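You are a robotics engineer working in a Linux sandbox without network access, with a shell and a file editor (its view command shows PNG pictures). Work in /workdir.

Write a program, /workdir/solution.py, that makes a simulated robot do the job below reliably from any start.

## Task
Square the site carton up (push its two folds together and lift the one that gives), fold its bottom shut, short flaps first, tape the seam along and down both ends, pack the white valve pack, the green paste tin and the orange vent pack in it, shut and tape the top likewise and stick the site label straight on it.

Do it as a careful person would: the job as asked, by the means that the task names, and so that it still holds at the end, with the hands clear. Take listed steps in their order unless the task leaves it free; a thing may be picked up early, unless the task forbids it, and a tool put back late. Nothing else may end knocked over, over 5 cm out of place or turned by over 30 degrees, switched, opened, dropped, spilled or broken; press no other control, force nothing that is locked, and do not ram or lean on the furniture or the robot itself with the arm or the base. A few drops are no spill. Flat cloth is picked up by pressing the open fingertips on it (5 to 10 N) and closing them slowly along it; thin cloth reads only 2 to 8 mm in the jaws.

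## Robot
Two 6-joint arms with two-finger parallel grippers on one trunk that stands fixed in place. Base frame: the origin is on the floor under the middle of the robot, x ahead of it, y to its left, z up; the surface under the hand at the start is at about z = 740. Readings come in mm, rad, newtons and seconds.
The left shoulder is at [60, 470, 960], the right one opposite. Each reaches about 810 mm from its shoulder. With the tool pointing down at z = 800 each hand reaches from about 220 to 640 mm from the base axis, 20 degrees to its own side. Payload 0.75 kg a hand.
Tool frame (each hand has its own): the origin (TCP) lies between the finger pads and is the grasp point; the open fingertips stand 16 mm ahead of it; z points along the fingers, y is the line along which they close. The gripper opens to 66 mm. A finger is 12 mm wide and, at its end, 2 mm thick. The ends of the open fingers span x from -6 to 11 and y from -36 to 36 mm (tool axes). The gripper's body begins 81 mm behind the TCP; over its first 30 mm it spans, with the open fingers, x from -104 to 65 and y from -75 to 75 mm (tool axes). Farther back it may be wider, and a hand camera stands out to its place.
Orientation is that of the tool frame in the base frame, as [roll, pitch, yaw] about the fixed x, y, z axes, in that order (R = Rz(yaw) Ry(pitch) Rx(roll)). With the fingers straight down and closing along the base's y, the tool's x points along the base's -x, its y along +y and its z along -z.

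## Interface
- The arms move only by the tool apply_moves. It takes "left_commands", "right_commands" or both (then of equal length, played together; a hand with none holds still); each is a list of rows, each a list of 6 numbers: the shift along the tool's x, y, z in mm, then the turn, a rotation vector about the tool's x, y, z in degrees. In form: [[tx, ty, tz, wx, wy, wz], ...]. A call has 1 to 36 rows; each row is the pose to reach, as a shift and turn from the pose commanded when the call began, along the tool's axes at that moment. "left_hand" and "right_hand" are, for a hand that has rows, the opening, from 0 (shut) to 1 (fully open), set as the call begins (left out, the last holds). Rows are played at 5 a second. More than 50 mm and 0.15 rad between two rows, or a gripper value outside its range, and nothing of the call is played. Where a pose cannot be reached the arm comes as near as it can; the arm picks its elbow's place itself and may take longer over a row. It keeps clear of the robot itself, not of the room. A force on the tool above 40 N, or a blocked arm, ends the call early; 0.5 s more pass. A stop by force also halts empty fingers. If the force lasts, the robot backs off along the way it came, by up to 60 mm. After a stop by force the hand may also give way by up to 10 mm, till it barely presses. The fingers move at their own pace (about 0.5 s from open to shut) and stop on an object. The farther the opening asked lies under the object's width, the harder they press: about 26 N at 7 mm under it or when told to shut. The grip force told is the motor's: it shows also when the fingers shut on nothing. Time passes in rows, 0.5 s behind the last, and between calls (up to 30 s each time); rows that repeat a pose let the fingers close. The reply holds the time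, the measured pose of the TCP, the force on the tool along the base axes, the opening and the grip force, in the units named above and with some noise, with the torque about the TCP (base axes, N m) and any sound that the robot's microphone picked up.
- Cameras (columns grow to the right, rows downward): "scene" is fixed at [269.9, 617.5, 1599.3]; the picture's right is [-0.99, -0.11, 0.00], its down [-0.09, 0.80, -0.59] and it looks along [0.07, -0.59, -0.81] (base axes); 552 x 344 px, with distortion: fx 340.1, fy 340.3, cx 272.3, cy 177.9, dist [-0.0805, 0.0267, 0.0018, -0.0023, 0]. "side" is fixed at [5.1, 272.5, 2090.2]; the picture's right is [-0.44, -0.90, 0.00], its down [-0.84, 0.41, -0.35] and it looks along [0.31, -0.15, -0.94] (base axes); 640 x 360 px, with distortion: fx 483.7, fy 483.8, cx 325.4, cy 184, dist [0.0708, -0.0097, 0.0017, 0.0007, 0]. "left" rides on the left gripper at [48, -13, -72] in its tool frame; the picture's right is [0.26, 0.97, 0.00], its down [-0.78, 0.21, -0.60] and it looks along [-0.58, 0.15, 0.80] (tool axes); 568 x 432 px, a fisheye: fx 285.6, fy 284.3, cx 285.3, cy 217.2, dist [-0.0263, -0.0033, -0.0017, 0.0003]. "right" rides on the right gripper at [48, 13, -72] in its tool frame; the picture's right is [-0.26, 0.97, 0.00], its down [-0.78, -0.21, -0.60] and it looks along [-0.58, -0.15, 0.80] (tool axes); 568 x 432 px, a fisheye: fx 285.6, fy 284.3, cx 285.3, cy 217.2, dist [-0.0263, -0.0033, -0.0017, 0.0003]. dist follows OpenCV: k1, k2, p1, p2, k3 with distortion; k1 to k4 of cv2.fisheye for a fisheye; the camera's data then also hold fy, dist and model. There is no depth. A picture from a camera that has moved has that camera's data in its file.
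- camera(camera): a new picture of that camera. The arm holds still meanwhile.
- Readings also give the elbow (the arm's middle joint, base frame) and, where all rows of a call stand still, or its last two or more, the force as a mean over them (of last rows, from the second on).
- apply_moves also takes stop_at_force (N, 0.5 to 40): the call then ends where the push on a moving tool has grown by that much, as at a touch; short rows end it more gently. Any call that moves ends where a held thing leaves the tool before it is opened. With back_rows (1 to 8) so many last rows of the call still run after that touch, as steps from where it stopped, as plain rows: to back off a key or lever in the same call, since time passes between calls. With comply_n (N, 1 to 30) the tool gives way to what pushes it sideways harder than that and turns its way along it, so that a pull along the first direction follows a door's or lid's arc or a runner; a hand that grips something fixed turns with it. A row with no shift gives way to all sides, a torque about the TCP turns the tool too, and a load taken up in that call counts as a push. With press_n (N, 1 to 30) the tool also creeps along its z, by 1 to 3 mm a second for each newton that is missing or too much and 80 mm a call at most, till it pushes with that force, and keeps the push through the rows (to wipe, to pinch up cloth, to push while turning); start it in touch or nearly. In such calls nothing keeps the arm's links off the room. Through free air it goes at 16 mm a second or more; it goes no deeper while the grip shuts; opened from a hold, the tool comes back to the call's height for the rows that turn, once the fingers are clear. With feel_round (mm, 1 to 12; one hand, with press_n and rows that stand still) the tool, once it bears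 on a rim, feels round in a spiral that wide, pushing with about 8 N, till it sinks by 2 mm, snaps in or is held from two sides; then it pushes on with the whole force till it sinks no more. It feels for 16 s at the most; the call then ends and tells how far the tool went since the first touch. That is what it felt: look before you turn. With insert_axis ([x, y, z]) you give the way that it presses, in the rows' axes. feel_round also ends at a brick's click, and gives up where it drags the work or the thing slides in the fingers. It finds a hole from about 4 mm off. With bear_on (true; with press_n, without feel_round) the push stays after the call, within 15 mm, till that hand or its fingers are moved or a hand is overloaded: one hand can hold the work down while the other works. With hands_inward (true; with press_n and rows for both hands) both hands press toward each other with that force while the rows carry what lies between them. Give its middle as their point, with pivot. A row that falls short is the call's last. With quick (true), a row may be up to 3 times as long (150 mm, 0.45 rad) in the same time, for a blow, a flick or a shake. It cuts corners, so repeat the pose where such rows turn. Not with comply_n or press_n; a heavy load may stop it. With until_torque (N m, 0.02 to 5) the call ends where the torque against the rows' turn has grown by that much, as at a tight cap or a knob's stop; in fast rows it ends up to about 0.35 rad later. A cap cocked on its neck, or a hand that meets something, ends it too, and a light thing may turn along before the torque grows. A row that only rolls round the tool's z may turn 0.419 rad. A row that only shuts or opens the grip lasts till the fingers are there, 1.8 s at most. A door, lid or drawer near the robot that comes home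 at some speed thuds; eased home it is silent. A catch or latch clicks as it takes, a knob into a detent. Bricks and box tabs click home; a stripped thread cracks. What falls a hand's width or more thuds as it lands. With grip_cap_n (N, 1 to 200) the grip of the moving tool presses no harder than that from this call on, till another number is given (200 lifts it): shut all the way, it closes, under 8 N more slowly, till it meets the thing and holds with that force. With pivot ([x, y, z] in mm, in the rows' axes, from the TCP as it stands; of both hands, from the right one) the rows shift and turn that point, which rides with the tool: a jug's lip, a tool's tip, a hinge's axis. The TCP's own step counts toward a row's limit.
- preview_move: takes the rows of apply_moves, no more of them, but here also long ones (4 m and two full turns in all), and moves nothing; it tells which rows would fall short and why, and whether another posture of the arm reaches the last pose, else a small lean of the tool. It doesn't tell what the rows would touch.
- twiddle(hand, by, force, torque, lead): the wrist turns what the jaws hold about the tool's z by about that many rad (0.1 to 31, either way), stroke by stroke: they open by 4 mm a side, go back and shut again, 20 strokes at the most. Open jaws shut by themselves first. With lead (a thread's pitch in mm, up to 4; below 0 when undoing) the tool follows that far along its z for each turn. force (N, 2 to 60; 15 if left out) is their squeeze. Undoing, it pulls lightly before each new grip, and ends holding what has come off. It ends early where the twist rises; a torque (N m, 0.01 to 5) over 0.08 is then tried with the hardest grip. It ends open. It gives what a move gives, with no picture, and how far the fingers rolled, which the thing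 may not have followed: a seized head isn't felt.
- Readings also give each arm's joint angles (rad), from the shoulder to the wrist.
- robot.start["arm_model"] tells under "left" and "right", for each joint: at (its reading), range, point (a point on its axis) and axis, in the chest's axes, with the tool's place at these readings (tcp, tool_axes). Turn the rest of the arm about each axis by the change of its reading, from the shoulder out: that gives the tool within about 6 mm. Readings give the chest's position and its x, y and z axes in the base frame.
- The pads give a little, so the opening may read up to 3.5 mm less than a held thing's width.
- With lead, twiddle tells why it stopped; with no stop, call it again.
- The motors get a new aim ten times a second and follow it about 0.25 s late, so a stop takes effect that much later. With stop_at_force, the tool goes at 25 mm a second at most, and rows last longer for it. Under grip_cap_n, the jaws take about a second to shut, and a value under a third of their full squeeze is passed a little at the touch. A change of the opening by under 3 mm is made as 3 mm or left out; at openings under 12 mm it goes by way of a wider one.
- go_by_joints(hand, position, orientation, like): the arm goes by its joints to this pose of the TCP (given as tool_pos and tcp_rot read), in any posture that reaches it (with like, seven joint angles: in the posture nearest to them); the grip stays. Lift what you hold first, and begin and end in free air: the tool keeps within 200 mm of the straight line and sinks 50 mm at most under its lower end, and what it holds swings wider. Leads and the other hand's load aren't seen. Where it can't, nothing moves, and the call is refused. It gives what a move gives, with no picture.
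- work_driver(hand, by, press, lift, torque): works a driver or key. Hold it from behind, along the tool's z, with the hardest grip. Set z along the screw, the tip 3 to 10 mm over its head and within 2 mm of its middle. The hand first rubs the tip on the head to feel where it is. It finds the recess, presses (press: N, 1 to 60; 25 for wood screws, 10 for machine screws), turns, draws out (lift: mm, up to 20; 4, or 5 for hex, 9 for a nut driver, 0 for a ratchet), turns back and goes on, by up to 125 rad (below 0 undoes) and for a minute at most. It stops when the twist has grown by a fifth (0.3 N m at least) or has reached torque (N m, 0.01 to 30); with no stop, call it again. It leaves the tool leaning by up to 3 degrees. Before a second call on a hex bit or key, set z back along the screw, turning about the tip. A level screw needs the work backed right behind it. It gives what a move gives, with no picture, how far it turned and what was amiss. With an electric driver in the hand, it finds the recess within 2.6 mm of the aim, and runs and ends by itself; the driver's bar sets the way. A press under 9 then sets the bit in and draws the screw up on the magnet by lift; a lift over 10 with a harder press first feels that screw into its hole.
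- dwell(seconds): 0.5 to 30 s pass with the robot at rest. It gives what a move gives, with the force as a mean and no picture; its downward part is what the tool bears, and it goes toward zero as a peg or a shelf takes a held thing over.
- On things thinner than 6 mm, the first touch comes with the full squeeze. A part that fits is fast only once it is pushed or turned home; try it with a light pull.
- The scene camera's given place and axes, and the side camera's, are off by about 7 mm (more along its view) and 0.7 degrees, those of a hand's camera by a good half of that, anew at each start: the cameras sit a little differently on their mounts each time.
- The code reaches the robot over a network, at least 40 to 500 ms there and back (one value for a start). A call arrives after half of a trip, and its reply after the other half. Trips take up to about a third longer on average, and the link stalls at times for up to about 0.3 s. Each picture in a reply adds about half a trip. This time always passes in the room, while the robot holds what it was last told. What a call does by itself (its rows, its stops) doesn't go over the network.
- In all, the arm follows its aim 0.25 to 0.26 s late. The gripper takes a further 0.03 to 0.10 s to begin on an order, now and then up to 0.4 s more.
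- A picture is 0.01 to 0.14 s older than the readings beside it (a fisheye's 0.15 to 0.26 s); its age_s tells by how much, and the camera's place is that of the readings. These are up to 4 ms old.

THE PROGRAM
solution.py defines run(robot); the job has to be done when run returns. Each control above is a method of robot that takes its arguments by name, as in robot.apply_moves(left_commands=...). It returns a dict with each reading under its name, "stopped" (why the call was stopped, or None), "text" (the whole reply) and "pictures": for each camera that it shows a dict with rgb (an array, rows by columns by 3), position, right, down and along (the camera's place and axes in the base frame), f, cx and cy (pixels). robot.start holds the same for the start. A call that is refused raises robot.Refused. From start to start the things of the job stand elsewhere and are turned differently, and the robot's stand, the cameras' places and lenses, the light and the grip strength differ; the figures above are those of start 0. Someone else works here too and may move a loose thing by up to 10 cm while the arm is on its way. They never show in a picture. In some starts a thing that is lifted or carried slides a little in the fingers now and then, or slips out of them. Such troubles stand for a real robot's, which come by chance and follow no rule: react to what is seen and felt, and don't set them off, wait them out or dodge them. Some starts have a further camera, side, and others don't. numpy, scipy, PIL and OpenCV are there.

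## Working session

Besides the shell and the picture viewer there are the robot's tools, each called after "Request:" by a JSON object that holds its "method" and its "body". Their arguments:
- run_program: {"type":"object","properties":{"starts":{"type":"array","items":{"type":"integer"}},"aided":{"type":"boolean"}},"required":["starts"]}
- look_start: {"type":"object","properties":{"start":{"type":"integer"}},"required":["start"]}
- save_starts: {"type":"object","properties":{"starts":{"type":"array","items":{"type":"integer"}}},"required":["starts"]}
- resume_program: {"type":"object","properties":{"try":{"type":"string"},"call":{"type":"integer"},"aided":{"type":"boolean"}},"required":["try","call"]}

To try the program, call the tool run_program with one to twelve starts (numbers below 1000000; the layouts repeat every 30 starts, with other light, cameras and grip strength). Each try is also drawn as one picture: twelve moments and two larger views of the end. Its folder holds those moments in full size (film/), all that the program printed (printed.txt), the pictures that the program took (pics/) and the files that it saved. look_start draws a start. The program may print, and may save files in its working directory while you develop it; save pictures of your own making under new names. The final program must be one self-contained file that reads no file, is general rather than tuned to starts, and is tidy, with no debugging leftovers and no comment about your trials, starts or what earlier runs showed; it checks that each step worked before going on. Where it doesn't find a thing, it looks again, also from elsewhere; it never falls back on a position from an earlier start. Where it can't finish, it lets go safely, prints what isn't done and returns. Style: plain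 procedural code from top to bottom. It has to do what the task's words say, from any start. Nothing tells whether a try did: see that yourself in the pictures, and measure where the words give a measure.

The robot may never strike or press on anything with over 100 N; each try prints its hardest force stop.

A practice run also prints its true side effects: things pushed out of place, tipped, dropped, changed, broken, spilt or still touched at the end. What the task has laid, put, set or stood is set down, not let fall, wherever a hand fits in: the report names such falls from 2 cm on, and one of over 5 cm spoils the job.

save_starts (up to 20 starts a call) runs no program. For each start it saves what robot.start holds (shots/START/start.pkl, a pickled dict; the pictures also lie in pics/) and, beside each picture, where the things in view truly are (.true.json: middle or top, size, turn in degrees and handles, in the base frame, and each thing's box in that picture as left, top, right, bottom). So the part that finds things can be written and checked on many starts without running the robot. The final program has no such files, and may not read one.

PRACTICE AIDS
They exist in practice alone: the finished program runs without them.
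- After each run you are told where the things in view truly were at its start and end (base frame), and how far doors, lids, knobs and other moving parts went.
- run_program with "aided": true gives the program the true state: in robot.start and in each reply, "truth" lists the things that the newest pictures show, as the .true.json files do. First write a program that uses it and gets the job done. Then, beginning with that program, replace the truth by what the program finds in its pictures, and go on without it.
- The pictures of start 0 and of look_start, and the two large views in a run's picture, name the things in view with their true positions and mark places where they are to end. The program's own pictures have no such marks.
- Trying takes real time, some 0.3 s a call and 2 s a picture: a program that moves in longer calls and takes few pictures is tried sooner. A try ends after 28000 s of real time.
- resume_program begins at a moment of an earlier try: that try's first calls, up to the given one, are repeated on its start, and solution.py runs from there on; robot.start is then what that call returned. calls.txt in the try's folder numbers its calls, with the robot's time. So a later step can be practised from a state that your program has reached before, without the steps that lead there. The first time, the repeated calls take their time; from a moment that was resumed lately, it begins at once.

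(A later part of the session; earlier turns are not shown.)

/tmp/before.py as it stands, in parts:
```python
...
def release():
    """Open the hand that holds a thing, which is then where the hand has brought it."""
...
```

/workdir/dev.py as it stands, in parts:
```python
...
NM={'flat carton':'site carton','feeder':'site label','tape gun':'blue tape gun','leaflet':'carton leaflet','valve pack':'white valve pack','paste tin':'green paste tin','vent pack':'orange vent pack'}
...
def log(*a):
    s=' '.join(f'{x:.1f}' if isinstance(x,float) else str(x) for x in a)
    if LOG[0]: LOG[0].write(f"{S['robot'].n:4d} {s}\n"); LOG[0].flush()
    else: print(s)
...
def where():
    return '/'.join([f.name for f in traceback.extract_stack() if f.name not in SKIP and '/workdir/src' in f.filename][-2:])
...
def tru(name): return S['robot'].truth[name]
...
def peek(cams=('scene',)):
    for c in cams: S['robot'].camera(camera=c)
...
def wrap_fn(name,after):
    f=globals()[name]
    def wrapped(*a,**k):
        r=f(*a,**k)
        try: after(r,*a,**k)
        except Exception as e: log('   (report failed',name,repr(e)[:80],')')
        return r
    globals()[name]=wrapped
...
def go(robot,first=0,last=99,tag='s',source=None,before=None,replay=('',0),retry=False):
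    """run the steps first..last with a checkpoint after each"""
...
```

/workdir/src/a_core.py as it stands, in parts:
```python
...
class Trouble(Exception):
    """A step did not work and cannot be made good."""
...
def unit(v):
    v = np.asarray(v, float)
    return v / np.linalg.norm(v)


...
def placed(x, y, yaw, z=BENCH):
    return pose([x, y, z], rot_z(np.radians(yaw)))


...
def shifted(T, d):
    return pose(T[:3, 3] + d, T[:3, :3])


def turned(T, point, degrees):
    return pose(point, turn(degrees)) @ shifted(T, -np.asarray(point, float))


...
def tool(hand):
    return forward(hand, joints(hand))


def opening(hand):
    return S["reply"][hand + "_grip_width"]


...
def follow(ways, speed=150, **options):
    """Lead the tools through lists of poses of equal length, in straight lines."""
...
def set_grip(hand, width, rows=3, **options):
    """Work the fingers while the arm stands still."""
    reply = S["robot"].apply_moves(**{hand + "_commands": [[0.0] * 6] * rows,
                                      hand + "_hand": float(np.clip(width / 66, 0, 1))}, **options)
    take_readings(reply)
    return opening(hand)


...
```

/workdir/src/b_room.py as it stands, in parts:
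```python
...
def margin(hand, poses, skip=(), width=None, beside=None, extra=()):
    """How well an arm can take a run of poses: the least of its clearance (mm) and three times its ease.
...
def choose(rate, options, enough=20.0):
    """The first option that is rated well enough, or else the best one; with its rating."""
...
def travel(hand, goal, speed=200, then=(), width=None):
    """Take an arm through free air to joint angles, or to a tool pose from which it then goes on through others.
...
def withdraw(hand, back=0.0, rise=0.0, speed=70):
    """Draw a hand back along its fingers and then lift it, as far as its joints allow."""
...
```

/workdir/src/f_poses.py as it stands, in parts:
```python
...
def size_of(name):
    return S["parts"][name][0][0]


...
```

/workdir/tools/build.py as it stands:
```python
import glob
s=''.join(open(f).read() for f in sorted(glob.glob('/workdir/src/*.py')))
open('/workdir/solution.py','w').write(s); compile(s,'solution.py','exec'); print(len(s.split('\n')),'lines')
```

```bash
cd /workdir; grep -v "  cap \|place_carton\| AT " runs/107_start91/log.txt | cut -c1-130; grep -E "set_back|set_down:8[02]" runs/107_start91/trace.txt
```

```text
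 406 == 7 pack the valve pack t=843
 435 pack valve pack True [282. 150.] -94 err [ 0.1 -0.8] -0.1
 439 take_good valve pack True [281. 150.] -94 err [ 0.4 -0.5] 0.2
 457 check 1 [498.0, -262.0, 931.0] -144.0 tilt 77 seen True w 47.1 F [-1.5 -1.1 -0.4]
 459    swing fit [ 4.5  0.3 -1.8 79.1] 0.82 0.22 0.21 0.24 0.81 0.80 0.82 0.75 0.67 0.39
 459 Mishap: the valve pack has swung down in the fingers
 468 before release [283.0, 148.0, 759.0] -95.0 tilt 0 seen True w 47.1 F [ -6.3 -14.8   4.5]
 470 after release [283.0, 148.0, 759.0] -95.0 tilt 0 seen True w 65.1 F [ -6.5 -15.    2. ]
 487 pack valve pack True [282. 150.] -94 err [ 0.2 -0.2] 0.0
 491 take_good valve pack True [281. 150.] -94 err [0.5 0.1] 0.2
 500 check 2 [472.0, -275.0, 951.0] -143.0 tilt 0 seen True w 47.1 F [-1.   0.2  1.8]
 502    swing fit [-0.2  0.4 -1.3  0.7] 0.78 0.78 0.78 0.28 0.18 0.13 0.04 0.04 0.04 0.05
 516 check 3 [502.0, -255.0, 796.0] -144.0 tilt 66 seen True w 47.1 F [-3.3 -1.2 -0.7]
 518    swing fit [-2.5 -0.6 -3.3 86.5] 0.53 0.19 0.26 0.30 0.43 0.46 0.44 0.53 0.41 0.28
 518 Mishap: the valve pack has swung down in the fingers
 528 before release [281.0, 145.0, 759.0] -95.0 tilt 0 seen True w 47.1 F [ 2.4  4.4 11.3]
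 530 after release [280.0, 144.0, 759.0] -95.0 tilt 0 seen True w 65.1 F [3.7 7.6 0.4]
 547 pack valve pack True [279. 146.] -95 err [-0.4 -0.5] 0.3
 551 take_good valve pack True [279. 146.] -95 err [ 0.  -0.3] 0.3
 559 check 4 [471.0, -277.0, 948.0] -144.0 tilt 0 seen True w 47.1 F [-4.9 -2.4 -2.3]
 561    swing fit [-0.1  0.4 -1.7  1.1] 0.73 0.73 0.73 0.31 0.21 0.14 0.04 0.04 0.05 0.05
 568 check 5 [498.0, -259.0, 797.0] -143.0 tilt 57 seen True w 47.1 F [-2.9 -0.9 -0.7]
 570    swing fit [ 7.5  0.1 -4.4 50.9] 0.80 0.16 0.21 0.80 0.39 0.54 0.59 0.51 0.32 0.26
 570 Mishap: the valve pack has swung down in the fingers
 580 before release [278.0, 145.0, 759.0] -95.0 tilt 0 seen True w 47.1 F [ -4.6 -10.1   8.2]
 582 after release [278.0, 144.0, 759.0] -95.0 tilt 0 seen True w 65.1 F [ -4.8 -10.8   0. ]
 599 pack valve pack True [277. 146.] -94 err [-0.4 -0.6] -0.1
 603 take_good valve pack True [277. 146.] -94 err [ 0.  -0.5] 0.1
 616 check 6 [488.0, -266.0, 936.0] -145.0 tilt 60 seen True w 47.1 F [ 0.1  0.1 -0.9]
 618    swing fit [ 6.2 -0.1 -1.2 57.6] 0.75 0.05 0.17 0.74 0.75 0.72 0.75 0.56 0.17 0.16
 618 Mishap: the valve pack has swung down in the fingers
 627 before release [276.0, 145.0, 759.0] -94.0 tilt 0 seen True w 47.1 F [ -4.7 -13.4   5.7]
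 629 after release [276.0, 145.0, 759.0] -94.0 tilt 0 seen True w 65.1 F [1.1 1.1 0. ]
 646 pack valve pack True [275. 147.] -94 err [ 0.1 -0.1] 0.7
 650 take_good valve pack True [274. 147.] -94 err [ 0.5 -0.4] 0.9
 657 check 7 [469.0, -279.0, 948.0] -144.0 tilt 0 seen True w 47.1 F [-6.8 -1.9 -4.5]
 659    swing fit [-0.4  0.1 -0.8  1.4] 0.76 0.74 0.76 0.34 0.24 0.11 0.08 0.04 0.02 0.05
 664 check 8 [476.0, -272.0, 811.0] -144.0 tilt 0 seen True w 47.1 F [1.3 0.8 0.2]
 666    swing fit [ 0.9  0.1 -2.   0.8] 0.78 0.78 0.65 0.44 0.24 0.17 0.06 0.23 0.05 0.05
 669 before release [446.0, -226.0, 775.0] -143.0 tilt 18 seen True w 47.1 F [-2.8 -2.   5.6]
 671 after release [445.0, -225.0, 766.0] -140.0 tilt 0 seen True w 65.1 F [-2.6 -1.3  5.1]
 675 CHECKPOINT s91_8 107_start91 675
 675 END t=1296
465 apply_ set_back:97  R19 [289. 164. 801.] F[ -5. -14.   3.] w47.4 
466 apply_ set_down:80  R4 [289. 163. 784.] F[-4. -9.  2.] w47.4 
467 apply_ set_down:82  R1 [291. 164. 782.] F[ -6. -15.   4.] w47.1 
525 apply_ set_back:97  R18 [292. 161. 801.] F[ -6. -17.   1.] w47.1 
526 apply_ set_down:80  R4 [291. 164. 792.] F[-2. -7.  3.] w47.4 
527 apply_ set_down:82  R6 [289. 162. 782.] F[ 2.  4. 11.] w47.1 
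577 apply_ set_back:97  R17 [290. 158. 803.] F[ -6. -15.   2.] w47.1 
578 apply_ set_down:80  R4 [287. 158. 790.] F[-0. -1.  4.] w47.1 
579 apply_ set_down:82  R5 [286. 159. 782.] F[ -5. -10.   8.] w47.1 
624 apply_ set_back:97  R17 [293. 163. 815.] F[ -6. -12.   4.] w47.1 
625 apply_ set_down:80  R5 [283. 157. 781.] F[-4. -9.  4.] w47.1 
626 apply_ set_down:82  R1 [284. 158. 781.] F[ -5. -13.   6.] w47.1 
```

```bash
cd /workdir
cat > solution.py <<'EOF'
import sys; sys.path.insert(0,'/workdir')
import dev
from dev import *
def hook():
    f=dev.take_good; done=set()
    def show(tag,name):
        peek(('right',)); t=tru(NM[name]); log(tag,name,t['centre'],t['yaw'],'tilt',t['tilt'],'seen',t['call']==S['robot'].n,'w',opening(R),size_of(name))
    def take(hand,name,grip):
        r=f(hand,name,grip)
        if name not in done and hand==R:
            done.add(name); T=tool(R); c=at(T@inv(r),size_of(name)[2]/2*Z); ax=unit(T[:3,0]*[1,1,0])
            def way(s): return [shifted(turned(T,c,s*a*ax),z*Z) for a,z in ((20,0),(40,0),(58,-10))]
            s=max((1,-1),key=lambda s:margin(R,way(s),('bench',))); log('margin',margin(R,way(s),('bench',)),margin(R,way(s)))
            follow({R:way(s)},60); release(); show('tipped',name)
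            raise Trouble('provoked')
        return r
    dev.take_good=take
    wrap_fn('seen_inside',lambda r,name:show('inside %s'%r,name))
    wrap_fn('best_fit',lambda r,*a:'check_swing' in where() and log('   swing fit',r[0],'%.2f'%r[1],' '.join('%.2f'%t[1] for t in a[0])))
def run(robot): go(robot,7,11,tag='t',source='s91_7',before=hook,retry=True)
EOF
cp solution.py tools/tip_stub.py
```

```text
(no output)
```

Request:
{"method": "resume_program", "body": {"try": "100_start91", "call": 406, "aided": true}}

```text
start 91: the program ran to its end; ended at 1808 s after 505 calls; force stops 0; side effects: none; picture: runs/108_start91/film.png
truly, at the start (base frame, mm): site carton middle [291.0, -157.0, 742.0], turned -75.0 degrees; white valve pack middle [283.0, 148.0, 759.0], turned -95.0 degrees; site carton inside top [248.0, -169.0, 818.0], turned -75.0 degrees; green paste tin middle [378.0, 182.0, 758.0], turned 69.0 degrees; orange vent pack middle [307.0, 46.0, 756.0], turned -37.0 degrees; site label middle [499.0, 118.0, 815.0], turned -79.0 degrees; label feeder middle [524.0, 123.0, 777.0], turned -79.0 degrees; site carton left wall middle [282.0, -123.0, 748.0], turned to 2.0 degrees (shut 90.0, open 0.0); site carton left top flap middle [364.0, -101.0, 748.0], turned to 0.0 degrees (shut 90.0, open 0.0); site carton front top flap middle [377.0, -134.0, 742.0], turned to 0.0 degrees (shut 90.0, open 0.0); site carton left bottom flap middle [200.0, -145.0, 748.0], turned to 0.0 degrees (shut 90.0, open 0.0); site carton front bottom flap middle [205.0, -180.0, 742.0], turned to 0.0 degrees (shut 90.0, open 0.0); site carton back wall middle [329.0, -302.0, 751.0], turned to 178.0 degrees (shut 90.0, open 0.0); site carton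 back top flap middle [415.0, -279.0, 751.0], turned to 0.0 degrees (shut 90.0, open 0.0); site carton back bottom flap middle [244.0, -325.0, 751.0], turned to 0.0 degrees (shut 90.0, open 0.0)
truly, at the end (base frame, mm): site carton middle [460.0, -94.0, 792.0], turned -41.0 degrees; white valve pack middle [374.0, -105.0, 766.0], turned -129.0 degrees; site carton inside top [410.0, -152.0, 748.0], turned -41.0 degrees; green paste tin middle [484.0, -177.0, 765.0], turned 56.0 degrees; orange vent pack middle [431.0, -135.0, 759.0], turned 49.0 degrees; site label middle [499.0, 118.0, 815.0], turned -79.0 degrees; site carton left top flap middle [354.0, -104.0, 839.0], turned to 90.0 degrees (shut 90.0, open 0.0); site carton left wall middle [325.0, -79.0, 792.0], turned to 90.1 degrees (shut 90.0, open 0.0); site carton right top flap middle [466.0, -200.0, 839.0], turned to 90.0 degrees (shut 90.0, open 0.0); site carton right wall middle [495.0, -225.0, 792.0], turned to 90.1 degrees (shut 90.0, open 0.0); site carton front top flap middle [436.0, -123.0, 843.0], turned to 90.3 degrees (shut 90.0, open 0.0); carton leaflet middle [772.0, -277.0, 873.0], turned -91.0 degrees; site carton back top flap middle [385.0, -181.0, 843.0], turned to 90.2 degrees (shut 90.0, open 0.0); site carton left bottom flap middle [354.0, -104.0, 745.0], turned to 89.7 degrees (shut 90.0, open 0.0); site carton right bottom flap middle [466.0, -200.0, 745.0], turned to 89.7 degrees (shut 90.0, open 0.0); site carton back wall middle [360.0, -210.0, 792.0], turned to 89.9 degrees (shut 90.0, open 0.0)
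truly, parts that move: site carton left wall turns from 90 (shut) to 0 (open) degrees: 2 at the start, 2 to 90.1 on the way, 90.1 at the end; site carton left top flap turns from 90 (shut) to 0 (open) degrees: 0 at the start, 0 to 127.9 on the way, 90 at the end; site carton front top flap turns from 90 (shut) to 0 (open) degrees: 0 at the start, -1.7 to 90.3 on the way, 90.3 at the end; site carton left bottom flap turns from 90 (shut) to 0 (open) degrees: 0 at the start, 0 to 89.9 on the way, 89.7 at the end; site carton front bottom flap turns from 90 (shut) to 0 (open) degrees: 0 at the start, 0 to 90.2 on the way, 90 at the end; site carton back wall turns from 90 (shut) to 0 (open) degrees: 178 at the start, 89.8 to 178 on the way, 89.9 at the end; site carton back top flap turns from 90 (shut) to 0 (open) degrees: 0 at the start, 0 to 90.3 on the way, 90.2 at the end; site carton back bottom flap turns from 90 (shut) to 0 (open) degrees: 0 at the start, 0 to 90.2 on the way, 90 at the end
```

```bash
cd /workdir; grep -v "place_carton\| AT " runs/108_start91/log.txt | cut -c1-130 | head -50
```

```text
 406 == 7 pack the valve pack t=843
 435 pack valve pack True [282. 150.] -94 err [-0.  -0.7] -0.0
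 439 take_good valve pack True [281. 150.] -94 err [ 0.6 -0.7] 0.2
 442 margin -43.2 -43.2
 443   [ ["right hand out of reach, approached as far as the arm can: row 17 (row 17: the arm would meet the robot's body; short b
 445 tipped valve pack [304.0, 142.0, 759.0] -98.0 tilt 0 seen True w 65.1 (95, 48, 38)
 445 Mishap: provoked
 465 pack valve pack True [302. 144.] 82 err [0.5 0. ] 0.8
 469 take_good valve pack True [302. 144.] 82 err [0.9 0.1] 0.8
 478    swing fit [-0.3  0.3 -1.1  3.1] 0.85 0.85 0.82 0.41 0.33 0.16 0.24 0.04 0.07 0.05
 482    swing fit [ 0.9  0.1 -2.2  2.5] 0.78 0.78 0.61 0.48 0.30 0.22 0.02 0.23 0.05 0.08
 490 inside True valve pack [448.0, -222.0, 766.0] -142.0 tilt 0 seen True w 65.1 (95, 48, 38)
 490 CHECKPOINT t91_8 108_start91 490
 490 == 8 pack the paste tin t=995
 502 pack paste tin True [376. 186.] 0 err [-0.1 -0.9] 69.8
 506 take_good paste tin True [377. 185.] 0 err [-0.3  0.1] 69.8
 522 pack paste tin True [360. 141.] 0 err [ 0.  -1.3] 70.8
 526 take_good paste tin True [360. 141.] 0 err [-0.5 -1.1] 70.8
 529 margin -320.0 -320.0
 529 Mishap: the right arm cannot reach along its way
 555 pack paste tin True [361. 139.] 0 err [-0.9 -1.6] 71.8
 559 take_good paste tin True [361. 140.] 0 err [-0.9 -1.9] 71.8
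 575 inside True paste tin [529.0, -304.0, 765.0] 42.0 tilt 0 seen True w 66.0 (53, 53, 36)
 575 CHECKPOINT t91_9 108_start91 575
 575 == 9 pack the vent pack t=1153
 587 pack vent pack True [298. 261.] -14 err [-1.1 -0.1] 1.5
 591 take_good vent pack True [298. 261.] -13 err [-1.   0.1] 0.9
 607 pack vent pack True [278. 161.] 86 err [-0.4 -0.7] 0.6
 611 take_good vent pack True [277. 161.] 86 err [ 0.3 -0.6] 0.4
 614 margin -47.7 -47.7
 615   [ ["right hand out of reach, approached as far as the arm can: row 14 (row 14: the arm would meet the robot's body; short b
 617 tipped vent pack [303.0, 152.0, 756.0] 84.0 tilt 0 seen True w 59.5 (60, 42, 32)
 617 Mishap: provoked
 637 pack vent pack True [302. 154.] 85 err [-0.2 -0.2] 0.3
 641 take_good vent pack True [301. 154.] 85 err [ 0.6 -0.1] -0.0
 660 inside True vent pack [493.0, -260.0, 760.0] 36.0 tilt 0 seen True w 66.0 (60, 42, 32)
 660 CHECKPOINT t91_10 108_start91 660
 660 == 10 fold its top shut t=1312
 666 shut_end share 0.82 K [ 475. -271.  792.] -53 err [0.7 0.2 0.8] [-0. -0. -0.] upper [ 0. -1.  1. -0.] true [ 0. -2. -0.  0.] 
 703 fold_short share 0.79 K [ 413. -156.  791.] -44 err [0.1 0.  0.9] [0.1 0.1 0.5] upper [ 1. -1. 64.  1.] true [ 0. -1. 66.  1.
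 721 fold_short share 0.90 K [ 413. -155.  792.] -43 err [ 0.1 -0.2  0.9] [0.  0.  0.1] upper [65. -1. 64.  2.] true [65. -1. 66. 
 738 fold_back_flap share 0.85 K [ 412. -159.  792.] -44 err [0.6 0.6 0.4] [-0.   0.   0.1] upper [88. 64. 87.  2.] true [88. 63. 
 756 fold_front_flap share 0.90 K [ 418. -154.  792.] -41 err [0.2 0.  0.3] [-0.  -0.1 -0.2] upper [90. 74. 90. 78.] true [89. 73.
 767 fold_front_flap share 0.95 K [ 418. -155.  792.] -41 err [0.6 0.6 0.2] [-0.   0.  -0.2] upper [90. 90. 90. 90.] true [90. 90.
 767 CHECKPOINT t91_11 108_start91 767
 767 == 11 tape the top t=1517
 770 take_gun tape gun True [ 530. -620.] 4 err [ 0.7 -1.7] 0.4
 773 take_gun tape gun True [ 530. -622.] 4 err [ 0.6 -0.5] 0.4
 784 held gun True off grip [-1.1 -0.1 -0.4 -0.  -6.3 -0.2] roller err [-1.1  0.9  3.1]
 792   [ ['heard: snap, rip'] tape_seam/roll ]
```

```bash
cd /workdir; python3 - <<'EOF'
s=open('solution.py').read()
a=s.index("            done.add(name); T=tool(R)"); b=s.index("release(); show('tipped'")
s=s[:a]+"""            done.add(name)
            def way(s,x,y,yaw):
                P=placed(x,y,yaw); T=shifted(P@r,30*Z); c=at(T@inv(r),size_of(name)[2]/2*Z); ax=unit(T[:3,0]*[1,1,0])
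                return [shifted(turned(T,c,s*a*ax),z*Z) for a,z in ((0,20),(20,0),(40,0),(60,-14))]
            m,o=choose(lambda *o:margin(R,way(*o),('bench',)),product((1,-1),(330,370),(-20,30,80),range(0,360,20)),25); log('margin',m,o)
            travel(R,way(*o)[0]); follow({R:way(*o)[1:]},60); """+s[b:]
s=s.replace("7,11","7,10")
open('solution.py','w').write(s)
EOF
cp solution.py tools/tip_stub.py
```

```text
(no output)
```

Request:
{"method": "resume_program", "body": {"try": "100_start91", "call": 406, "aided": true}}

```text
start 91: the program ran to its end; ended at 1544 s after 378 calls; force stops 0; side effects: site carton back top is still touched; site carton front top is still touched; picture: runs/109_start91/film.png
truly, at the start (base frame, mm): site carton middle [291.0, -157.0, 742.0], turned -75.0 degrees; white valve pack middle [283.0, 148.0, 759.0], turned -95.0 degrees; site carton inside top [248.0, -169.0, 818.0], turned -75.0 degrees; green paste tin middle [378.0, 182.0, 758.0], turned 69.0 degrees; orange vent pack middle [307.0, 46.0, 756.0], turned -37.0 degrees; site label middle [499.0, 118.0, 815.0], turned -79.0 degrees; label feeder middle [524.0, 123.0, 777.0], turned -79.0 degrees; site carton left wall middle [282.0, -123.0, 748.0], turned to 2.0 degrees (shut 90.0, open 0.0); site carton left top flap middle [364.0, -101.0, 748.0], turned to 0.0 degrees (shut 90.0, open 0.0); site carton front top flap middle [377.0, -134.0, 742.0], turned to 0.0 degrees (shut 90.0, open 0.0); site carton left bottom flap middle [200.0, -145.0, 748.0], turned to 0.0 degrees (shut 90.0, open 0.0); site carton front bottom flap middle [205.0, -180.0, 742.0], turned to 0.0 degrees (shut 90.0, open 0.0); site carton back wall middle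 [329.0, -302.0, 751.0], turned to 178.0 degrees (shut 90.0, open 0.0); site carton back top flap middle [415.0, -279.0, 751.0], turned to 0.0 degrees (shut 90.0, open 0.0); site carton back bottom flap middle [244.0, -325.0, 751.0], turned to 0.0 degrees (shut 90.0, open 0.0)
truly, at the end (base frame, mm): site carton middle [463.0, -106.0, 792.0], turned -44.0 degrees; white valve pack middle [373.0, -110.0, 766.0], turned -133.0 degrees; site carton inside top [410.0, -161.0, 748.0], turned -44.0 degrees; green paste tin middle [479.0, -186.0, 765.0], turned 26.0 degrees; orange vent pack middle [428.0, -144.0, 759.0], turned 46.0 degrees; site label middle [499.0, 118.0, 815.0], turned -79.0 degrees; site carton left top flap middle [357.0, -110.0, 839.0], turned to 90.0 degrees (shut 90.0, open 0.0); site carton left wall middle [329.0, -83.0, 792.0], turned to 90.1 degrees (shut 90.0, open 0.0); site carton front top flap middle [437.0, -133.0, 843.0], turned to 90.3 degrees (shut 90.0, open 0.0); site carton back top flap middle [383.0, -188.0, 843.0], turned to 90.3 degrees (shut 90.0, open 0.0); site carton left bottom flap middle [357.0, -110.0, 745.0], turned to 89.7 degrees (shut 90.0, open 0.0); site carton back wall middle [356.0, -216.0, 792.0], turned to 89.9 degrees (shut 90.0, open 0.0); site carton front bottom flap middle [437.0, -133.0, 742.0], turned to 90.0 degrees (shut 90.0, open 0.0); site carton back bottom flap middle [383.0, -188.0, 742.0], turned to 90.0 degrees (shut 90.0, open 0.0); site carton right top flap middle [463.0, -212.0, 839.0], turned to 90.0 degrees (shut 90.0, open 0.0); site carton right bottom flap middle [463.0, -212.0, 745.0], turned to 89.7 degrees (shut 90.0, open 0.0)
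truly, parts that move: site carton left wall turns from 90 (shut) to 0 (open) degrees: 2 at the start, 2 to 90.2 on the way, 90.1 at the end; site carton left top flap turns from 90 (shut) to 0 (open) degrees: 0 at the start, 0 to 127.1 on the way, 90 at the end; site carton front top flap turns from 90 (shut) to 0 (open) degrees: 0 at the start, -1.9 to 90.3 on the way, 90.3 at the end; site carton left bottom flap turns from 90 (shut) to 0 (open) degrees: 0 at the start, 0 to 89.9 on the way, 89.7 at the end; site carton front bottom flap turns from 90 (shut) to 0 (open) degrees: 0 at the start, 0 to 90.2 on the way, 90 at the end; site carton back wall turns from 90 (shut) to 0 (open) degrees: 178 at the start, 89.8 to 178 on the way, 89.9 at the end; site carton back top flap turns from 90 (shut) to 0 (open) degrees: 0 at the start, 0 to 90.3 on the way, 90.3 at the end; site carton back bottom flap turns from 90 (shut) to 0 (open) degrees: 0 at the start, 0 to 90.2 on the way, 90 at the end
```

```bash
cd /workdir; grep -v "place_carton\| AT " runs/109_start91/log.txt | cut -c1-130 | grep "margin\|tipped\|Mishap\|inside\|\[ \["
```

```text
 443 margin 23.4 (-1, 330, 80, 220)
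 448 tipped valve pack [316.0, 100.0, 759.0] -140.0 tilt 0 seen True w 65.4 (95, 48, 38)
 448 Mishap: provoked
 493 inside True valve pack [447.0, -220.0, 766.0] -144.0 tilt 0 seen True w 65.1 (95, 48, 38)
 532 margin 31.7 (-1, 330, 80, 340)
 536 tipped paste tin [306.0, 120.0, 758.0] 24.0 tilt 0 seen True w 66.0 (53, 53, 36)
 536 Mishap: provoked
 576 inside True paste tin [530.0, -302.0, 765.0] 16.0 tilt 0 seen True w 65.4 (53, 53, 36)
 615 margin 34.1 (-1, 330, 80, 40)
 620 tipped vent pack [318.0, 96.0, 756.0] 39.0 tilt 0 seen True w 59.2 (60, 42, 32)
 620 Mishap: provoked
 662 inside True vent pack [494.0, -262.0, 760.0] 36.0 tilt 0 seen True w 66.0 (60, 42, 32)
```

```bash
cd /workdir; sed -i 's/((0,20),(20,0),(40,0),(60,-14))/((0,20),(30,10),(60,10),(88,24))/; s/(330,370),(-20,30,80),range(0,360,20)),25)/(330,370),(-20,30,80),range(0,360,20)),5)/' solution.py; cp solution.py tools/tip_stub.py
```

```text
(no output)
```

Request:
{"method": "resume_program", "body": {"try": "100_start91", "call": 406, "aided": true}}

```text
start 91: the program ran to its end; ended at 1645 s after 428 calls; force stops 0; side effects: site carton back top is still touched; site carton front top is still touched; picture: runs/110_start91/film.png
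truly, at the start (base frame, mm): site carton middle [291.0, -157.0, 742.0], turned -75.0 degrees; white valve pack middle [283.0, 148.0, 759.0], turned -95.0 degrees; site carton inside top [248.0, -169.0, 818.0], turned -75.0 degrees; green paste tin middle [378.0, 182.0, 758.0], turned 69.0 degrees; orange vent pack middle [307.0, 46.0, 756.0], turned -37.0 degrees; site label middle [499.0, 118.0, 815.0], turned -79.0 degrees; label feeder middle [524.0, 123.0, 777.0], turned -79.0 degrees; site carton left wall middle [282.0, -123.0, 748.0], turned to 2.0 degrees (shut 90.0, open 0.0); site carton left top flap middle [364.0, -101.0, 748.0], turned to 0.0 degrees (shut 90.0, open 0.0); site carton front top flap middle [377.0, -134.0, 742.0], turned to 0.0 degrees (shut 90.0, open 0.0); site carton left bottom flap middle [200.0, -145.0, 748.0], turned to 0.0 degrees (shut 90.0, open 0.0); site carton front bottom flap middle [205.0, -180.0, 742.0], turned to 0.0 degrees (shut 90.0, open 0.0); site carton back wall middle [329.0, -302.0, 751.0], turned to 178.0 degrees (shut 90.0, open 0.0); site carton back top flap middle [415.0, -279.0, 751.0], turned to 0.0 degrees (shut 90.0, open 0.0); site carton back bottom flap middle [244.0, -325.0, 751.0], turned to 0.0 degrees (shut 90.0, open 0.0)
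truly, at the end (base frame, mm): site carton middle [461.0, -104.0, 792.0], turned -43.0 degrees; white valve pack middle [370.0, -107.0, 766.0], turned -131.0 degrees; site carton inside top [409.0, -160.0, 748.0], turned -43.0 degrees; green paste tin middle [486.0, -183.0, 765.0], turned 58.0 degrees; orange vent pack middle [423.0, -143.0, 759.0], turned 47.0 degrees; site label middle [499.0, 118.0, 815.0], turned -79.0 degrees; site carton left top flap middle [355.0, -110.0, 839.0], turned to 89.8 degrees (shut 90.0, open 0.0); site carton left wall middle [327.0, -84.0, 792.0], turned to 90.1 degrees (shut 90.0, open 0.0); site carton front top flap middle [436.0, -132.0, 843.0], turned to 90.2 degrees (shut 90.0, open 0.0); site carton back top flap middle [383.0, -189.0, 843.0], turned to 90.2 degrees (shut 90.0, open 0.0); site carton left bottom flap middle [355.0, -110.0, 745.0], turned to 89.7 degrees (shut 90.0, open 0.0); site carton back wall middle [357.0, -217.0, 792.0], turned to 89.9 degrees (shut 90.0, open 0.0); site carton front bottom flap middle [436.0, -132.0, 742.0], turned to 90.0 degrees (shut 90.0, open 0.0); site carton back bottom flap middle [383.0, -189.0, 742.0], turned to 90.0 degrees (shut 90.0, open 0.0); site carton right top flap middle [463.0, -210.0, 839.0], turned to 89.8 degrees (shut 90.0, open 0.0); site carton right bottom flap middle [463.0, -210.0, 745.0], turned to 89.7 degrees (shut 90.0, open 0.0)
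truly, parts that move: site carton left wall turns from 90 (shut) to 0 (open) degrees: 2 at the start, 2 to 90.1 on the way, 90.1 at the end; site carton left top flap turns from 90 (shut) to 0 (open) degrees: 0 at the start, 0 to 126.9 on the way, 89.8 at the end; site carton front top flap turns from 90 (shut) to 0 (open) degrees: 0 at the start, -0.4 to 90.2 on the way, 90.2 at the end; site carton left bottom flap turns from 90 (shut) to 0 (open) degrees: 0 at the start, 0 to 89.9 on the way, 89.7 at the end; site carton front bottom flap turns from 90 (shut) to 0 (open) degrees: 0 at the start, 0 to 90.2 on the way, 90 at the end; site carton back wall turns from 90 (shut) to 0 (open) degrees: 178 at the start, 89.9 to 178 on the way, 89.9 at the end; site carton back top flap turns from 90 (shut) to 0 (open) degrees: 0 at the start, 0 to 90.2 on the way, 90.2 at the end; site carton back bottom flap turns from 90 (shut) to 0 (open) degrees: 0 at the start, 0 to 90.2 on the way, 90 at the end
```

```bash
cd /workdir; grep -v "place_carton\| AT " runs/110_start91/log.txt | cut -c1-150 | sed -n '1,/== 10/p'
```

```text
 406 == 7 pack the valve pack t=843
 435 pack valve pack True [282. 150.] -94 err [ 0.1 -0.7] -0.0
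 439 take_good valve pack True [282. 150.] -94 err [ 0.3 -0.4] 0.3
 442 margin 4.1 (-1, 330, 80, 220)
 448 tipped valve pack [318.0, 117.0, 759.0] -147.0 tilt 0 seen True w 65.1 (95, 48, 38)
 448 Mishap: provoked
 483 pack valve pack True [318. 119.] 34 err [-0.7 -0.1] -0.3
 487 take_good valve pack True [318. 120.] 34 err [-0.3 -0.5] -0.1
 498    swing fit [ 0.1 -0.2 -0.8  5.3] 0.86 0.81 0.86 0.83 0.31 0.27 0.12 0.12 0.07 0.07
 502    swing fit [ 0.9  0.2 -2.3  4.6] 0.74 0.74 0.59 0.53 0.33 0.21 0.28 0.06 0.04 0.08
 510 inside True valve pack [452.0, -222.0, 766.0] -146.0 tilt 0 seen True w 65.1 (95, 48, 38)
 510 CHECKPOINT t91_8 110_start91 510
 510 == 8 pack the paste tin t=1039
 522 pack paste tin True [377. 186.] 0 err [-0.1 -0.6] 69.8
 526 take_good paste tin True [377. 185.] 0 err [-0.3 -0. ] 69.8
 542 pack paste tin True [360. 139.] 0 err [-0.9 -1.5] 70.8
 546 take_good paste tin True [360. 140.] 0 err [-1.  -1.9] 70.8
 549 margin 5.0 (-1, 330, 80, 340)
 554 tipped paste tin [304.0, 121.0, 758.0] 56.0 tilt 0 seen True w 66.0 (53, 53, 36)
 554 Mishap: provoked
 592 pack paste tin True [303. 125.] 0 err [ 0.3 -1.7] 56.8
 596 take_good paste tin True [304. 124.] 0 err [-0.8 -1.4] 56.8
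 613 inside True paste tin [532.0, -306.0, 765.0] 43.0 tilt 0 seen True w 66.0 (53, 53, 36)
 613 CHECKPOINT t91_9 110_start91 613
 613 == 9 pack the vent pack t=1228
 625 pack vent pack True [298. 261.] -13 err [-1.   0.1] 0.4
 629 take_good vent pack True [298. 261.] -13 err [-1.  0.] 0.7
 645 pack vent pack True [280. 161.] 87 err [-0.6 -0.8] 0.7
 649 take_good vent pack True [279. 161.] 88 err [ 0.2 -0.6] 0.2
 652 margin 7.1 (-1, 330, 80, 40)
 658 tipped vent pack [280.0, 105.0, 756.0] 107.0 tilt 0 seen True w 59.5 (60, 42, 32)
 658 Mishap: provoked
 693 pack vent pack True [279. 107.] -73 err [ 0.1 -0.1] 0.4
 697 take_good vent pack True [278. 106.] -72 err [1.1 0.4] -0.0
 715 inside True vent pack [489.0, -265.0, 760.0] 33.0 tilt 0 seen True w 66.0 (60, 42, 32)
 715 CHECKPOINT t91_10 110_start91 715
 715 == 10 fold its top shut t=1421
```

```bash
cd /workdir; python3 - <<'EOF'
s=open('solution.py').read()
a=s.index("        if name not in done"); b=s.index("            raise Trouble('provoked')")
s=s[:a]+"""        if name not in done and hand==R and name=='valve pack':
            done.add(name)
            def way(s,x,y,yaw):
                P=placed(x,y,yaw); T=shifted(P@r,52*Z); c=np.r_[at(T,TIP)[:2],BENCH]; ax=unit(T[:3,0]*[1,1,0])
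                return [shifted(turned(T,c,s*a*ax),z*Z) for a,z in ((0,40),(20,30),(40,25),(60,25))]
            m,o=choose(lambda *o:margin(R,way(*o),('bench',)),product((1,-1),(330,370),(80,30),range(0,360,20)),20); log('margin',m,o)
            travel(R,way(*o)[0]); set_grip(R,0,10,grip_cap_n=3.5); set_grip(R,0,5,grip_cap_n=16); follow({R:way(*o)[1:]},60); show('hanging',name); release(); withdraw(R,60); show('tipped',name)
"""+s[b:]
open('solution.py','w').write(s)
EOF
cp solution.py tools/tip_stub.py
```

```text
(no output)
```

Request:
{"method": "resume_program", "body": {"try": "100_start91", "call": 406, "aided": true}}

```text
start 91: the program ran to its end; ended at 1546 s after 386 calls; force stops 0; side effects: site carton back top is still touched; site carton front top is still touched; picture: runs/111_start91/film.png
truly, at the start (base frame, mm): site carton middle [291.0, -157.0, 742.0], turned -75.0 degrees; white valve pack middle [283.0, 148.0, 759.0], turned -95.0 degrees; site carton inside top [248.0, -169.0, 818.0], turned -75.0 degrees; green paste tin middle [378.0, 182.0, 758.0], turned 69.0 degrees; orange vent pack middle [307.0, 46.0, 756.0], turned -37.0 degrees; site label middle [499.0, 118.0, 815.0], turned -79.0 degrees; label feeder middle [524.0, 123.0, 777.0], turned -79.0 degrees; site carton left wall middle [282.0, -123.0, 748.0], turned to 2.0 degrees (shut 90.0, open 0.0); site carton left top flap middle [364.0, -101.0, 748.0], turned to 0.0 degrees (shut 90.0, open 0.0); site carton front top flap middle [377.0, -134.0, 742.0], turned to 0.0 degrees (shut 90.0, open 0.0); site carton left bottom flap middle [200.0, -145.0, 748.0], turned to 0.0 degrees (shut 90.0, open 0.0); site carton front bottom flap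 middle [205.0, -180.0, 742.0], turned to 0.0 degrees (shut 90.0, open 0.0); site carton back wall middle [329.0, -302.0, 751.0], turned to 178.0 degrees (shut 90.0, open 0.0); site carton back top flap middle [415.0, -279.0, 751.0], turned to 0.0 degrees (shut 90.0, open 0.0); site carton back bottom flap middle [244.0, -325.0, 751.0], turned to 0.0 degrees (shut 90.0, open 0.0)
truly, at the end (base frame, mm): site carton middle [459.0, -96.0, 792.0], turned -41.0 degrees; white valve pack middle [366.0, -105.0, 771.0], turned 48.0 degrees; site carton inside top [408.0, -153.0, 748.0], turned -41.0 degrees; green paste tin middle [478.0, -172.0, 765.0], turned 63.0 degrees; orange vent pack middle [425.0, -135.0, 759.0], turned 49.0 degrees; site label middle [499.0, 118.0, 815.0], turned -79.0 degrees; site carton left top flap middle [352.0, -105.0, 839.0], turned to 89.9 degrees (shut 90.0, open 0.0); site carton left wall middle [324.0, -80.0, 792.0], turned to 90.1 degrees (shut 90.0, open 0.0); site carton front top flap middle [434.0, -124.0, 843.0], turned to 90.2 degrees (shut 90.0, open 0.0); site carton back top flap middle [382.0, -182.0, 843.0], turned to 90.2 degrees (shut 90.0, open 0.0); site carton left bottom flap middle [352.0, -105.0, 745.0], turned to 89.7 degrees (shut 90.0, open 0.0); site carton back wall middle [357.0, -211.0, 792.0], turned to 89.9 degrees (shut 90.0, open 0.0); site carton front bottom flap middle [434.0, -124.0, 742.0], turned to 90.0 degrees (shut 90.0, open 0.0); site carton back bottom flap middle [382.0, -182.0, 742.0], turned to 90.0 degrees (shut 90.0, open 0.0); site carton right top flap middle [464.0, -202.0, 839.0], turned to 89.9 degrees (shut 90.0, open 0.0); site carton right bottom flap middle [464.0, -202.0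, 745.0], turned to 89.7 degrees (shut 90.0, open 0.0)
truly, parts that move: site carton left wall turns from 90 (shut) to 0 (open) degrees: 2 at the start, 2 to 90.1 on the way, 90.1 at the end; site carton left top flap turns from 90 (shut) to 0 (open) degrees: 0 at the start, 0 to 124.3 on the way, 89.9 at the end; site carton front top flap turns from 90 (shut) to 0 (open) degrees: 0 at the start, -0.2 to 90.2 on the way, 90.2 at the end; site carton left bottom flap turns from 90 (shut) to 0 (open) degrees: 0 at the start, 0 to 89.9 on the way, 89.7 at the end; site carton front bottom flap turns from 90 (shut) to 0 (open) degrees: 0 at the start, 0 to 90.2 on the way, 90 at the end; site carton back wall turns from 90 (shut) to 0 (open) degrees: 178 at the start, 89.9 to 178 on the way, 89.9 at the end; site carton back top flap turns from 90 (shut) to 0 (open) degrees: 0 at the start, 0 to 90.2 on the way, 90.2 at the end; site carton back bottom flap turns from 90 (shut) to 0 (open) degrees: 0 at the start, 0 to 90.2 on the way, 90 at the end
```

```bash
cd /workdir; grep -v "place_carton\| AT " runs/111_start91/log.txt | cut -c1-150 | sed -n '1,/== 8/p'; grep -c Mishap runs/111_start91/log.txt; cat tools/dryall.sh; time bash tools/dryall.sh 2>&1 | tail -35 | cut -c1-160
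```

```text
 406 == 7 pack the valve pack t=843
 435 pack valve pack True [282. 150.] -94 err [ 0.1 -0.7] 0.1
 439 take_good valve pack True [281. 150.] -94 err [ 0.5 -0.8] 0.1
 442 margin 14.9 (-1, 330, 80, 200)
 449 hanging valve pack [372.0, 44.0, 797.0] 130.0 tilt 81 seen True w 47.1 (95, 48, 38)
 452 tipped valve pack [363.0, 28.0, 764.0] 115.0 tilt 90 seen True w 65.1 (95, 48, 38)
 452 Mishap: provoked
 489 pack valve pack True [363.  30.] -64 err [0.5 0.3] 0.3
 493 take_good valve pack True [363.  30.] -65 err [0.8 1. ] 0.8
 496   [stopped: stopped in row 5 (right hand): the held thing left the tool; the commanded pose is now the pack/take_good ]
 496 Mishap: stopped in row 5 (right hand): the held thing left the tool; the commanded pose is now the measured one
 510 gather share 0.90 K [ 474. -271.  791.] -55 err [1.  0.3 1.3] [0.  0.1 0.5] upper [ 1. -0.  2.  1.] true [0. 1. 0. 1.] shear -0/0
 514 inside False valve pack [362.0, 27.0, 764.0] 114.0 tilt 90 seen True w 66.0 (95, 38, 48)
 545 pack valve pack True [362.  29.] -66 err [0.5 0.5] 0.6
 549 take_good valve pack True [362.  28.] -66 err [0.8 1.5] 0.8
 558    swing fit [ 0.8 -0.4 -1.8  0.9] 0.75 0.75 0.72 0.68 0.16 0.21 0.31 0.11 0.07 0.11
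 562    swing fit [-1.  -0.5  0.3  2.3] 0.76 0.75 0.76 0.76 0.32 0.24 0.38 0.11 0.11 0.08
 571 inside True valve pack [443.0, -217.0, 771.0] 33.0 tilt 90 seen True w 66.0 (95, 38, 48)
 571 CHECKPOINT t91_8 111_start91 571
 571 == 8 pack the paste tin t=1124
2
cd /workdir; (timeout 570 python tools/dry.py $(seq 0 2 28) > /tmp/d1.txt 2>&1 &  timeout 570 python tools/dry.py $(seq 1 2 29) > /tmp/d2.txt 2>&1; wait); cat /tmp/d1.txt /tmp/d2.txt | sed -E 's/ [0-9]+:[0-9]+\/[0-4]\b//g' | cut -c1-300
4 pics 95 8:70/6
6 pics 90 1:77/9 8:70/7
8 pics 98 8:71/5
10 pics 95 8:75/8
12 pics 95
14 pics 95 8:75/5
     move_good/take_good l:feeder -2
16 pics 101 1:119/20 8:79/5
18 pics 95
     square_up/open_fold r:tape gun 4
20 pics 98
22 pics 101 8:74/8
24 pics 98 8:75/8
26 pics 92
28 pics 95 8:73/6
1 pics 92 1:90/7
     square_up/open_fold r:tape gun 4
3 pics 97 1:111/5 8:72/9
5 pics 95 8:70/8
7 pics 95 7:96/5 8:74/9
9 pics 95
     square_up/open_fold r:tape gun 4; turn_over/carry_by_edges r:carton 3
11 pics 95 8:73/6
13 pics 95 8:76/5
     move_good/travel l:feeder 3; turn_over/carry_by_edges r:carton 4
15 pics 95 8:71/6
17 pics 103 1:109/6 8:71/6
19 pics 92
21 pics 95 1:108/5 6:54/5
23 pics 95
25 pics 95 8:71/5
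27 pics 87 8:76/6
     square_up/open_fold r:tape gun 4
29 pics 94 8:93/6
     shove_good/shove l:valve pack -17; ease_off/withdraw l:ease 4; move_good/travel l:feeder 1
real	7m3.656s
user	12m43.393s
sys	0m1.027s
```

```bash
cd /workdir; head -3 /tmp/d1.txt | cut -c1-200; python3 tools/build.py; cp solution.py old/solution_112.py; python3 -m pyflakes solution.py 2>/dev/null; awk 'length>125' solution.py | wc -l; wc -l solution.py; python3 -c "import solution"
```

```text
0 pics 98 1:106/15 2:96/1 3:27/0 4:127/4 5:140/4 6:50/1 7:95/2 8:72/10 9:69/3 10:155/2 11:138/3 12:124/2 13:22/0 14:10/0
2 pics 95 1:81/3 2:93/1 3:35/1 4:126/4 5:135/2 6:51/1 7:93/3 8:75/7 9:67/2 10:156/2 11:136/2 12:129/2 13:21/0 14:9/0
4 pics 95 1:80/3 2:89/1 3:33/1 4:128/3 5:137/2 6:53/4 7:100/4 8:70/6 9:68/2 10:157/3 11:135/1 12:122/2 13:21/0 14:10/0
2766 lines
0
2765 solution.py
```

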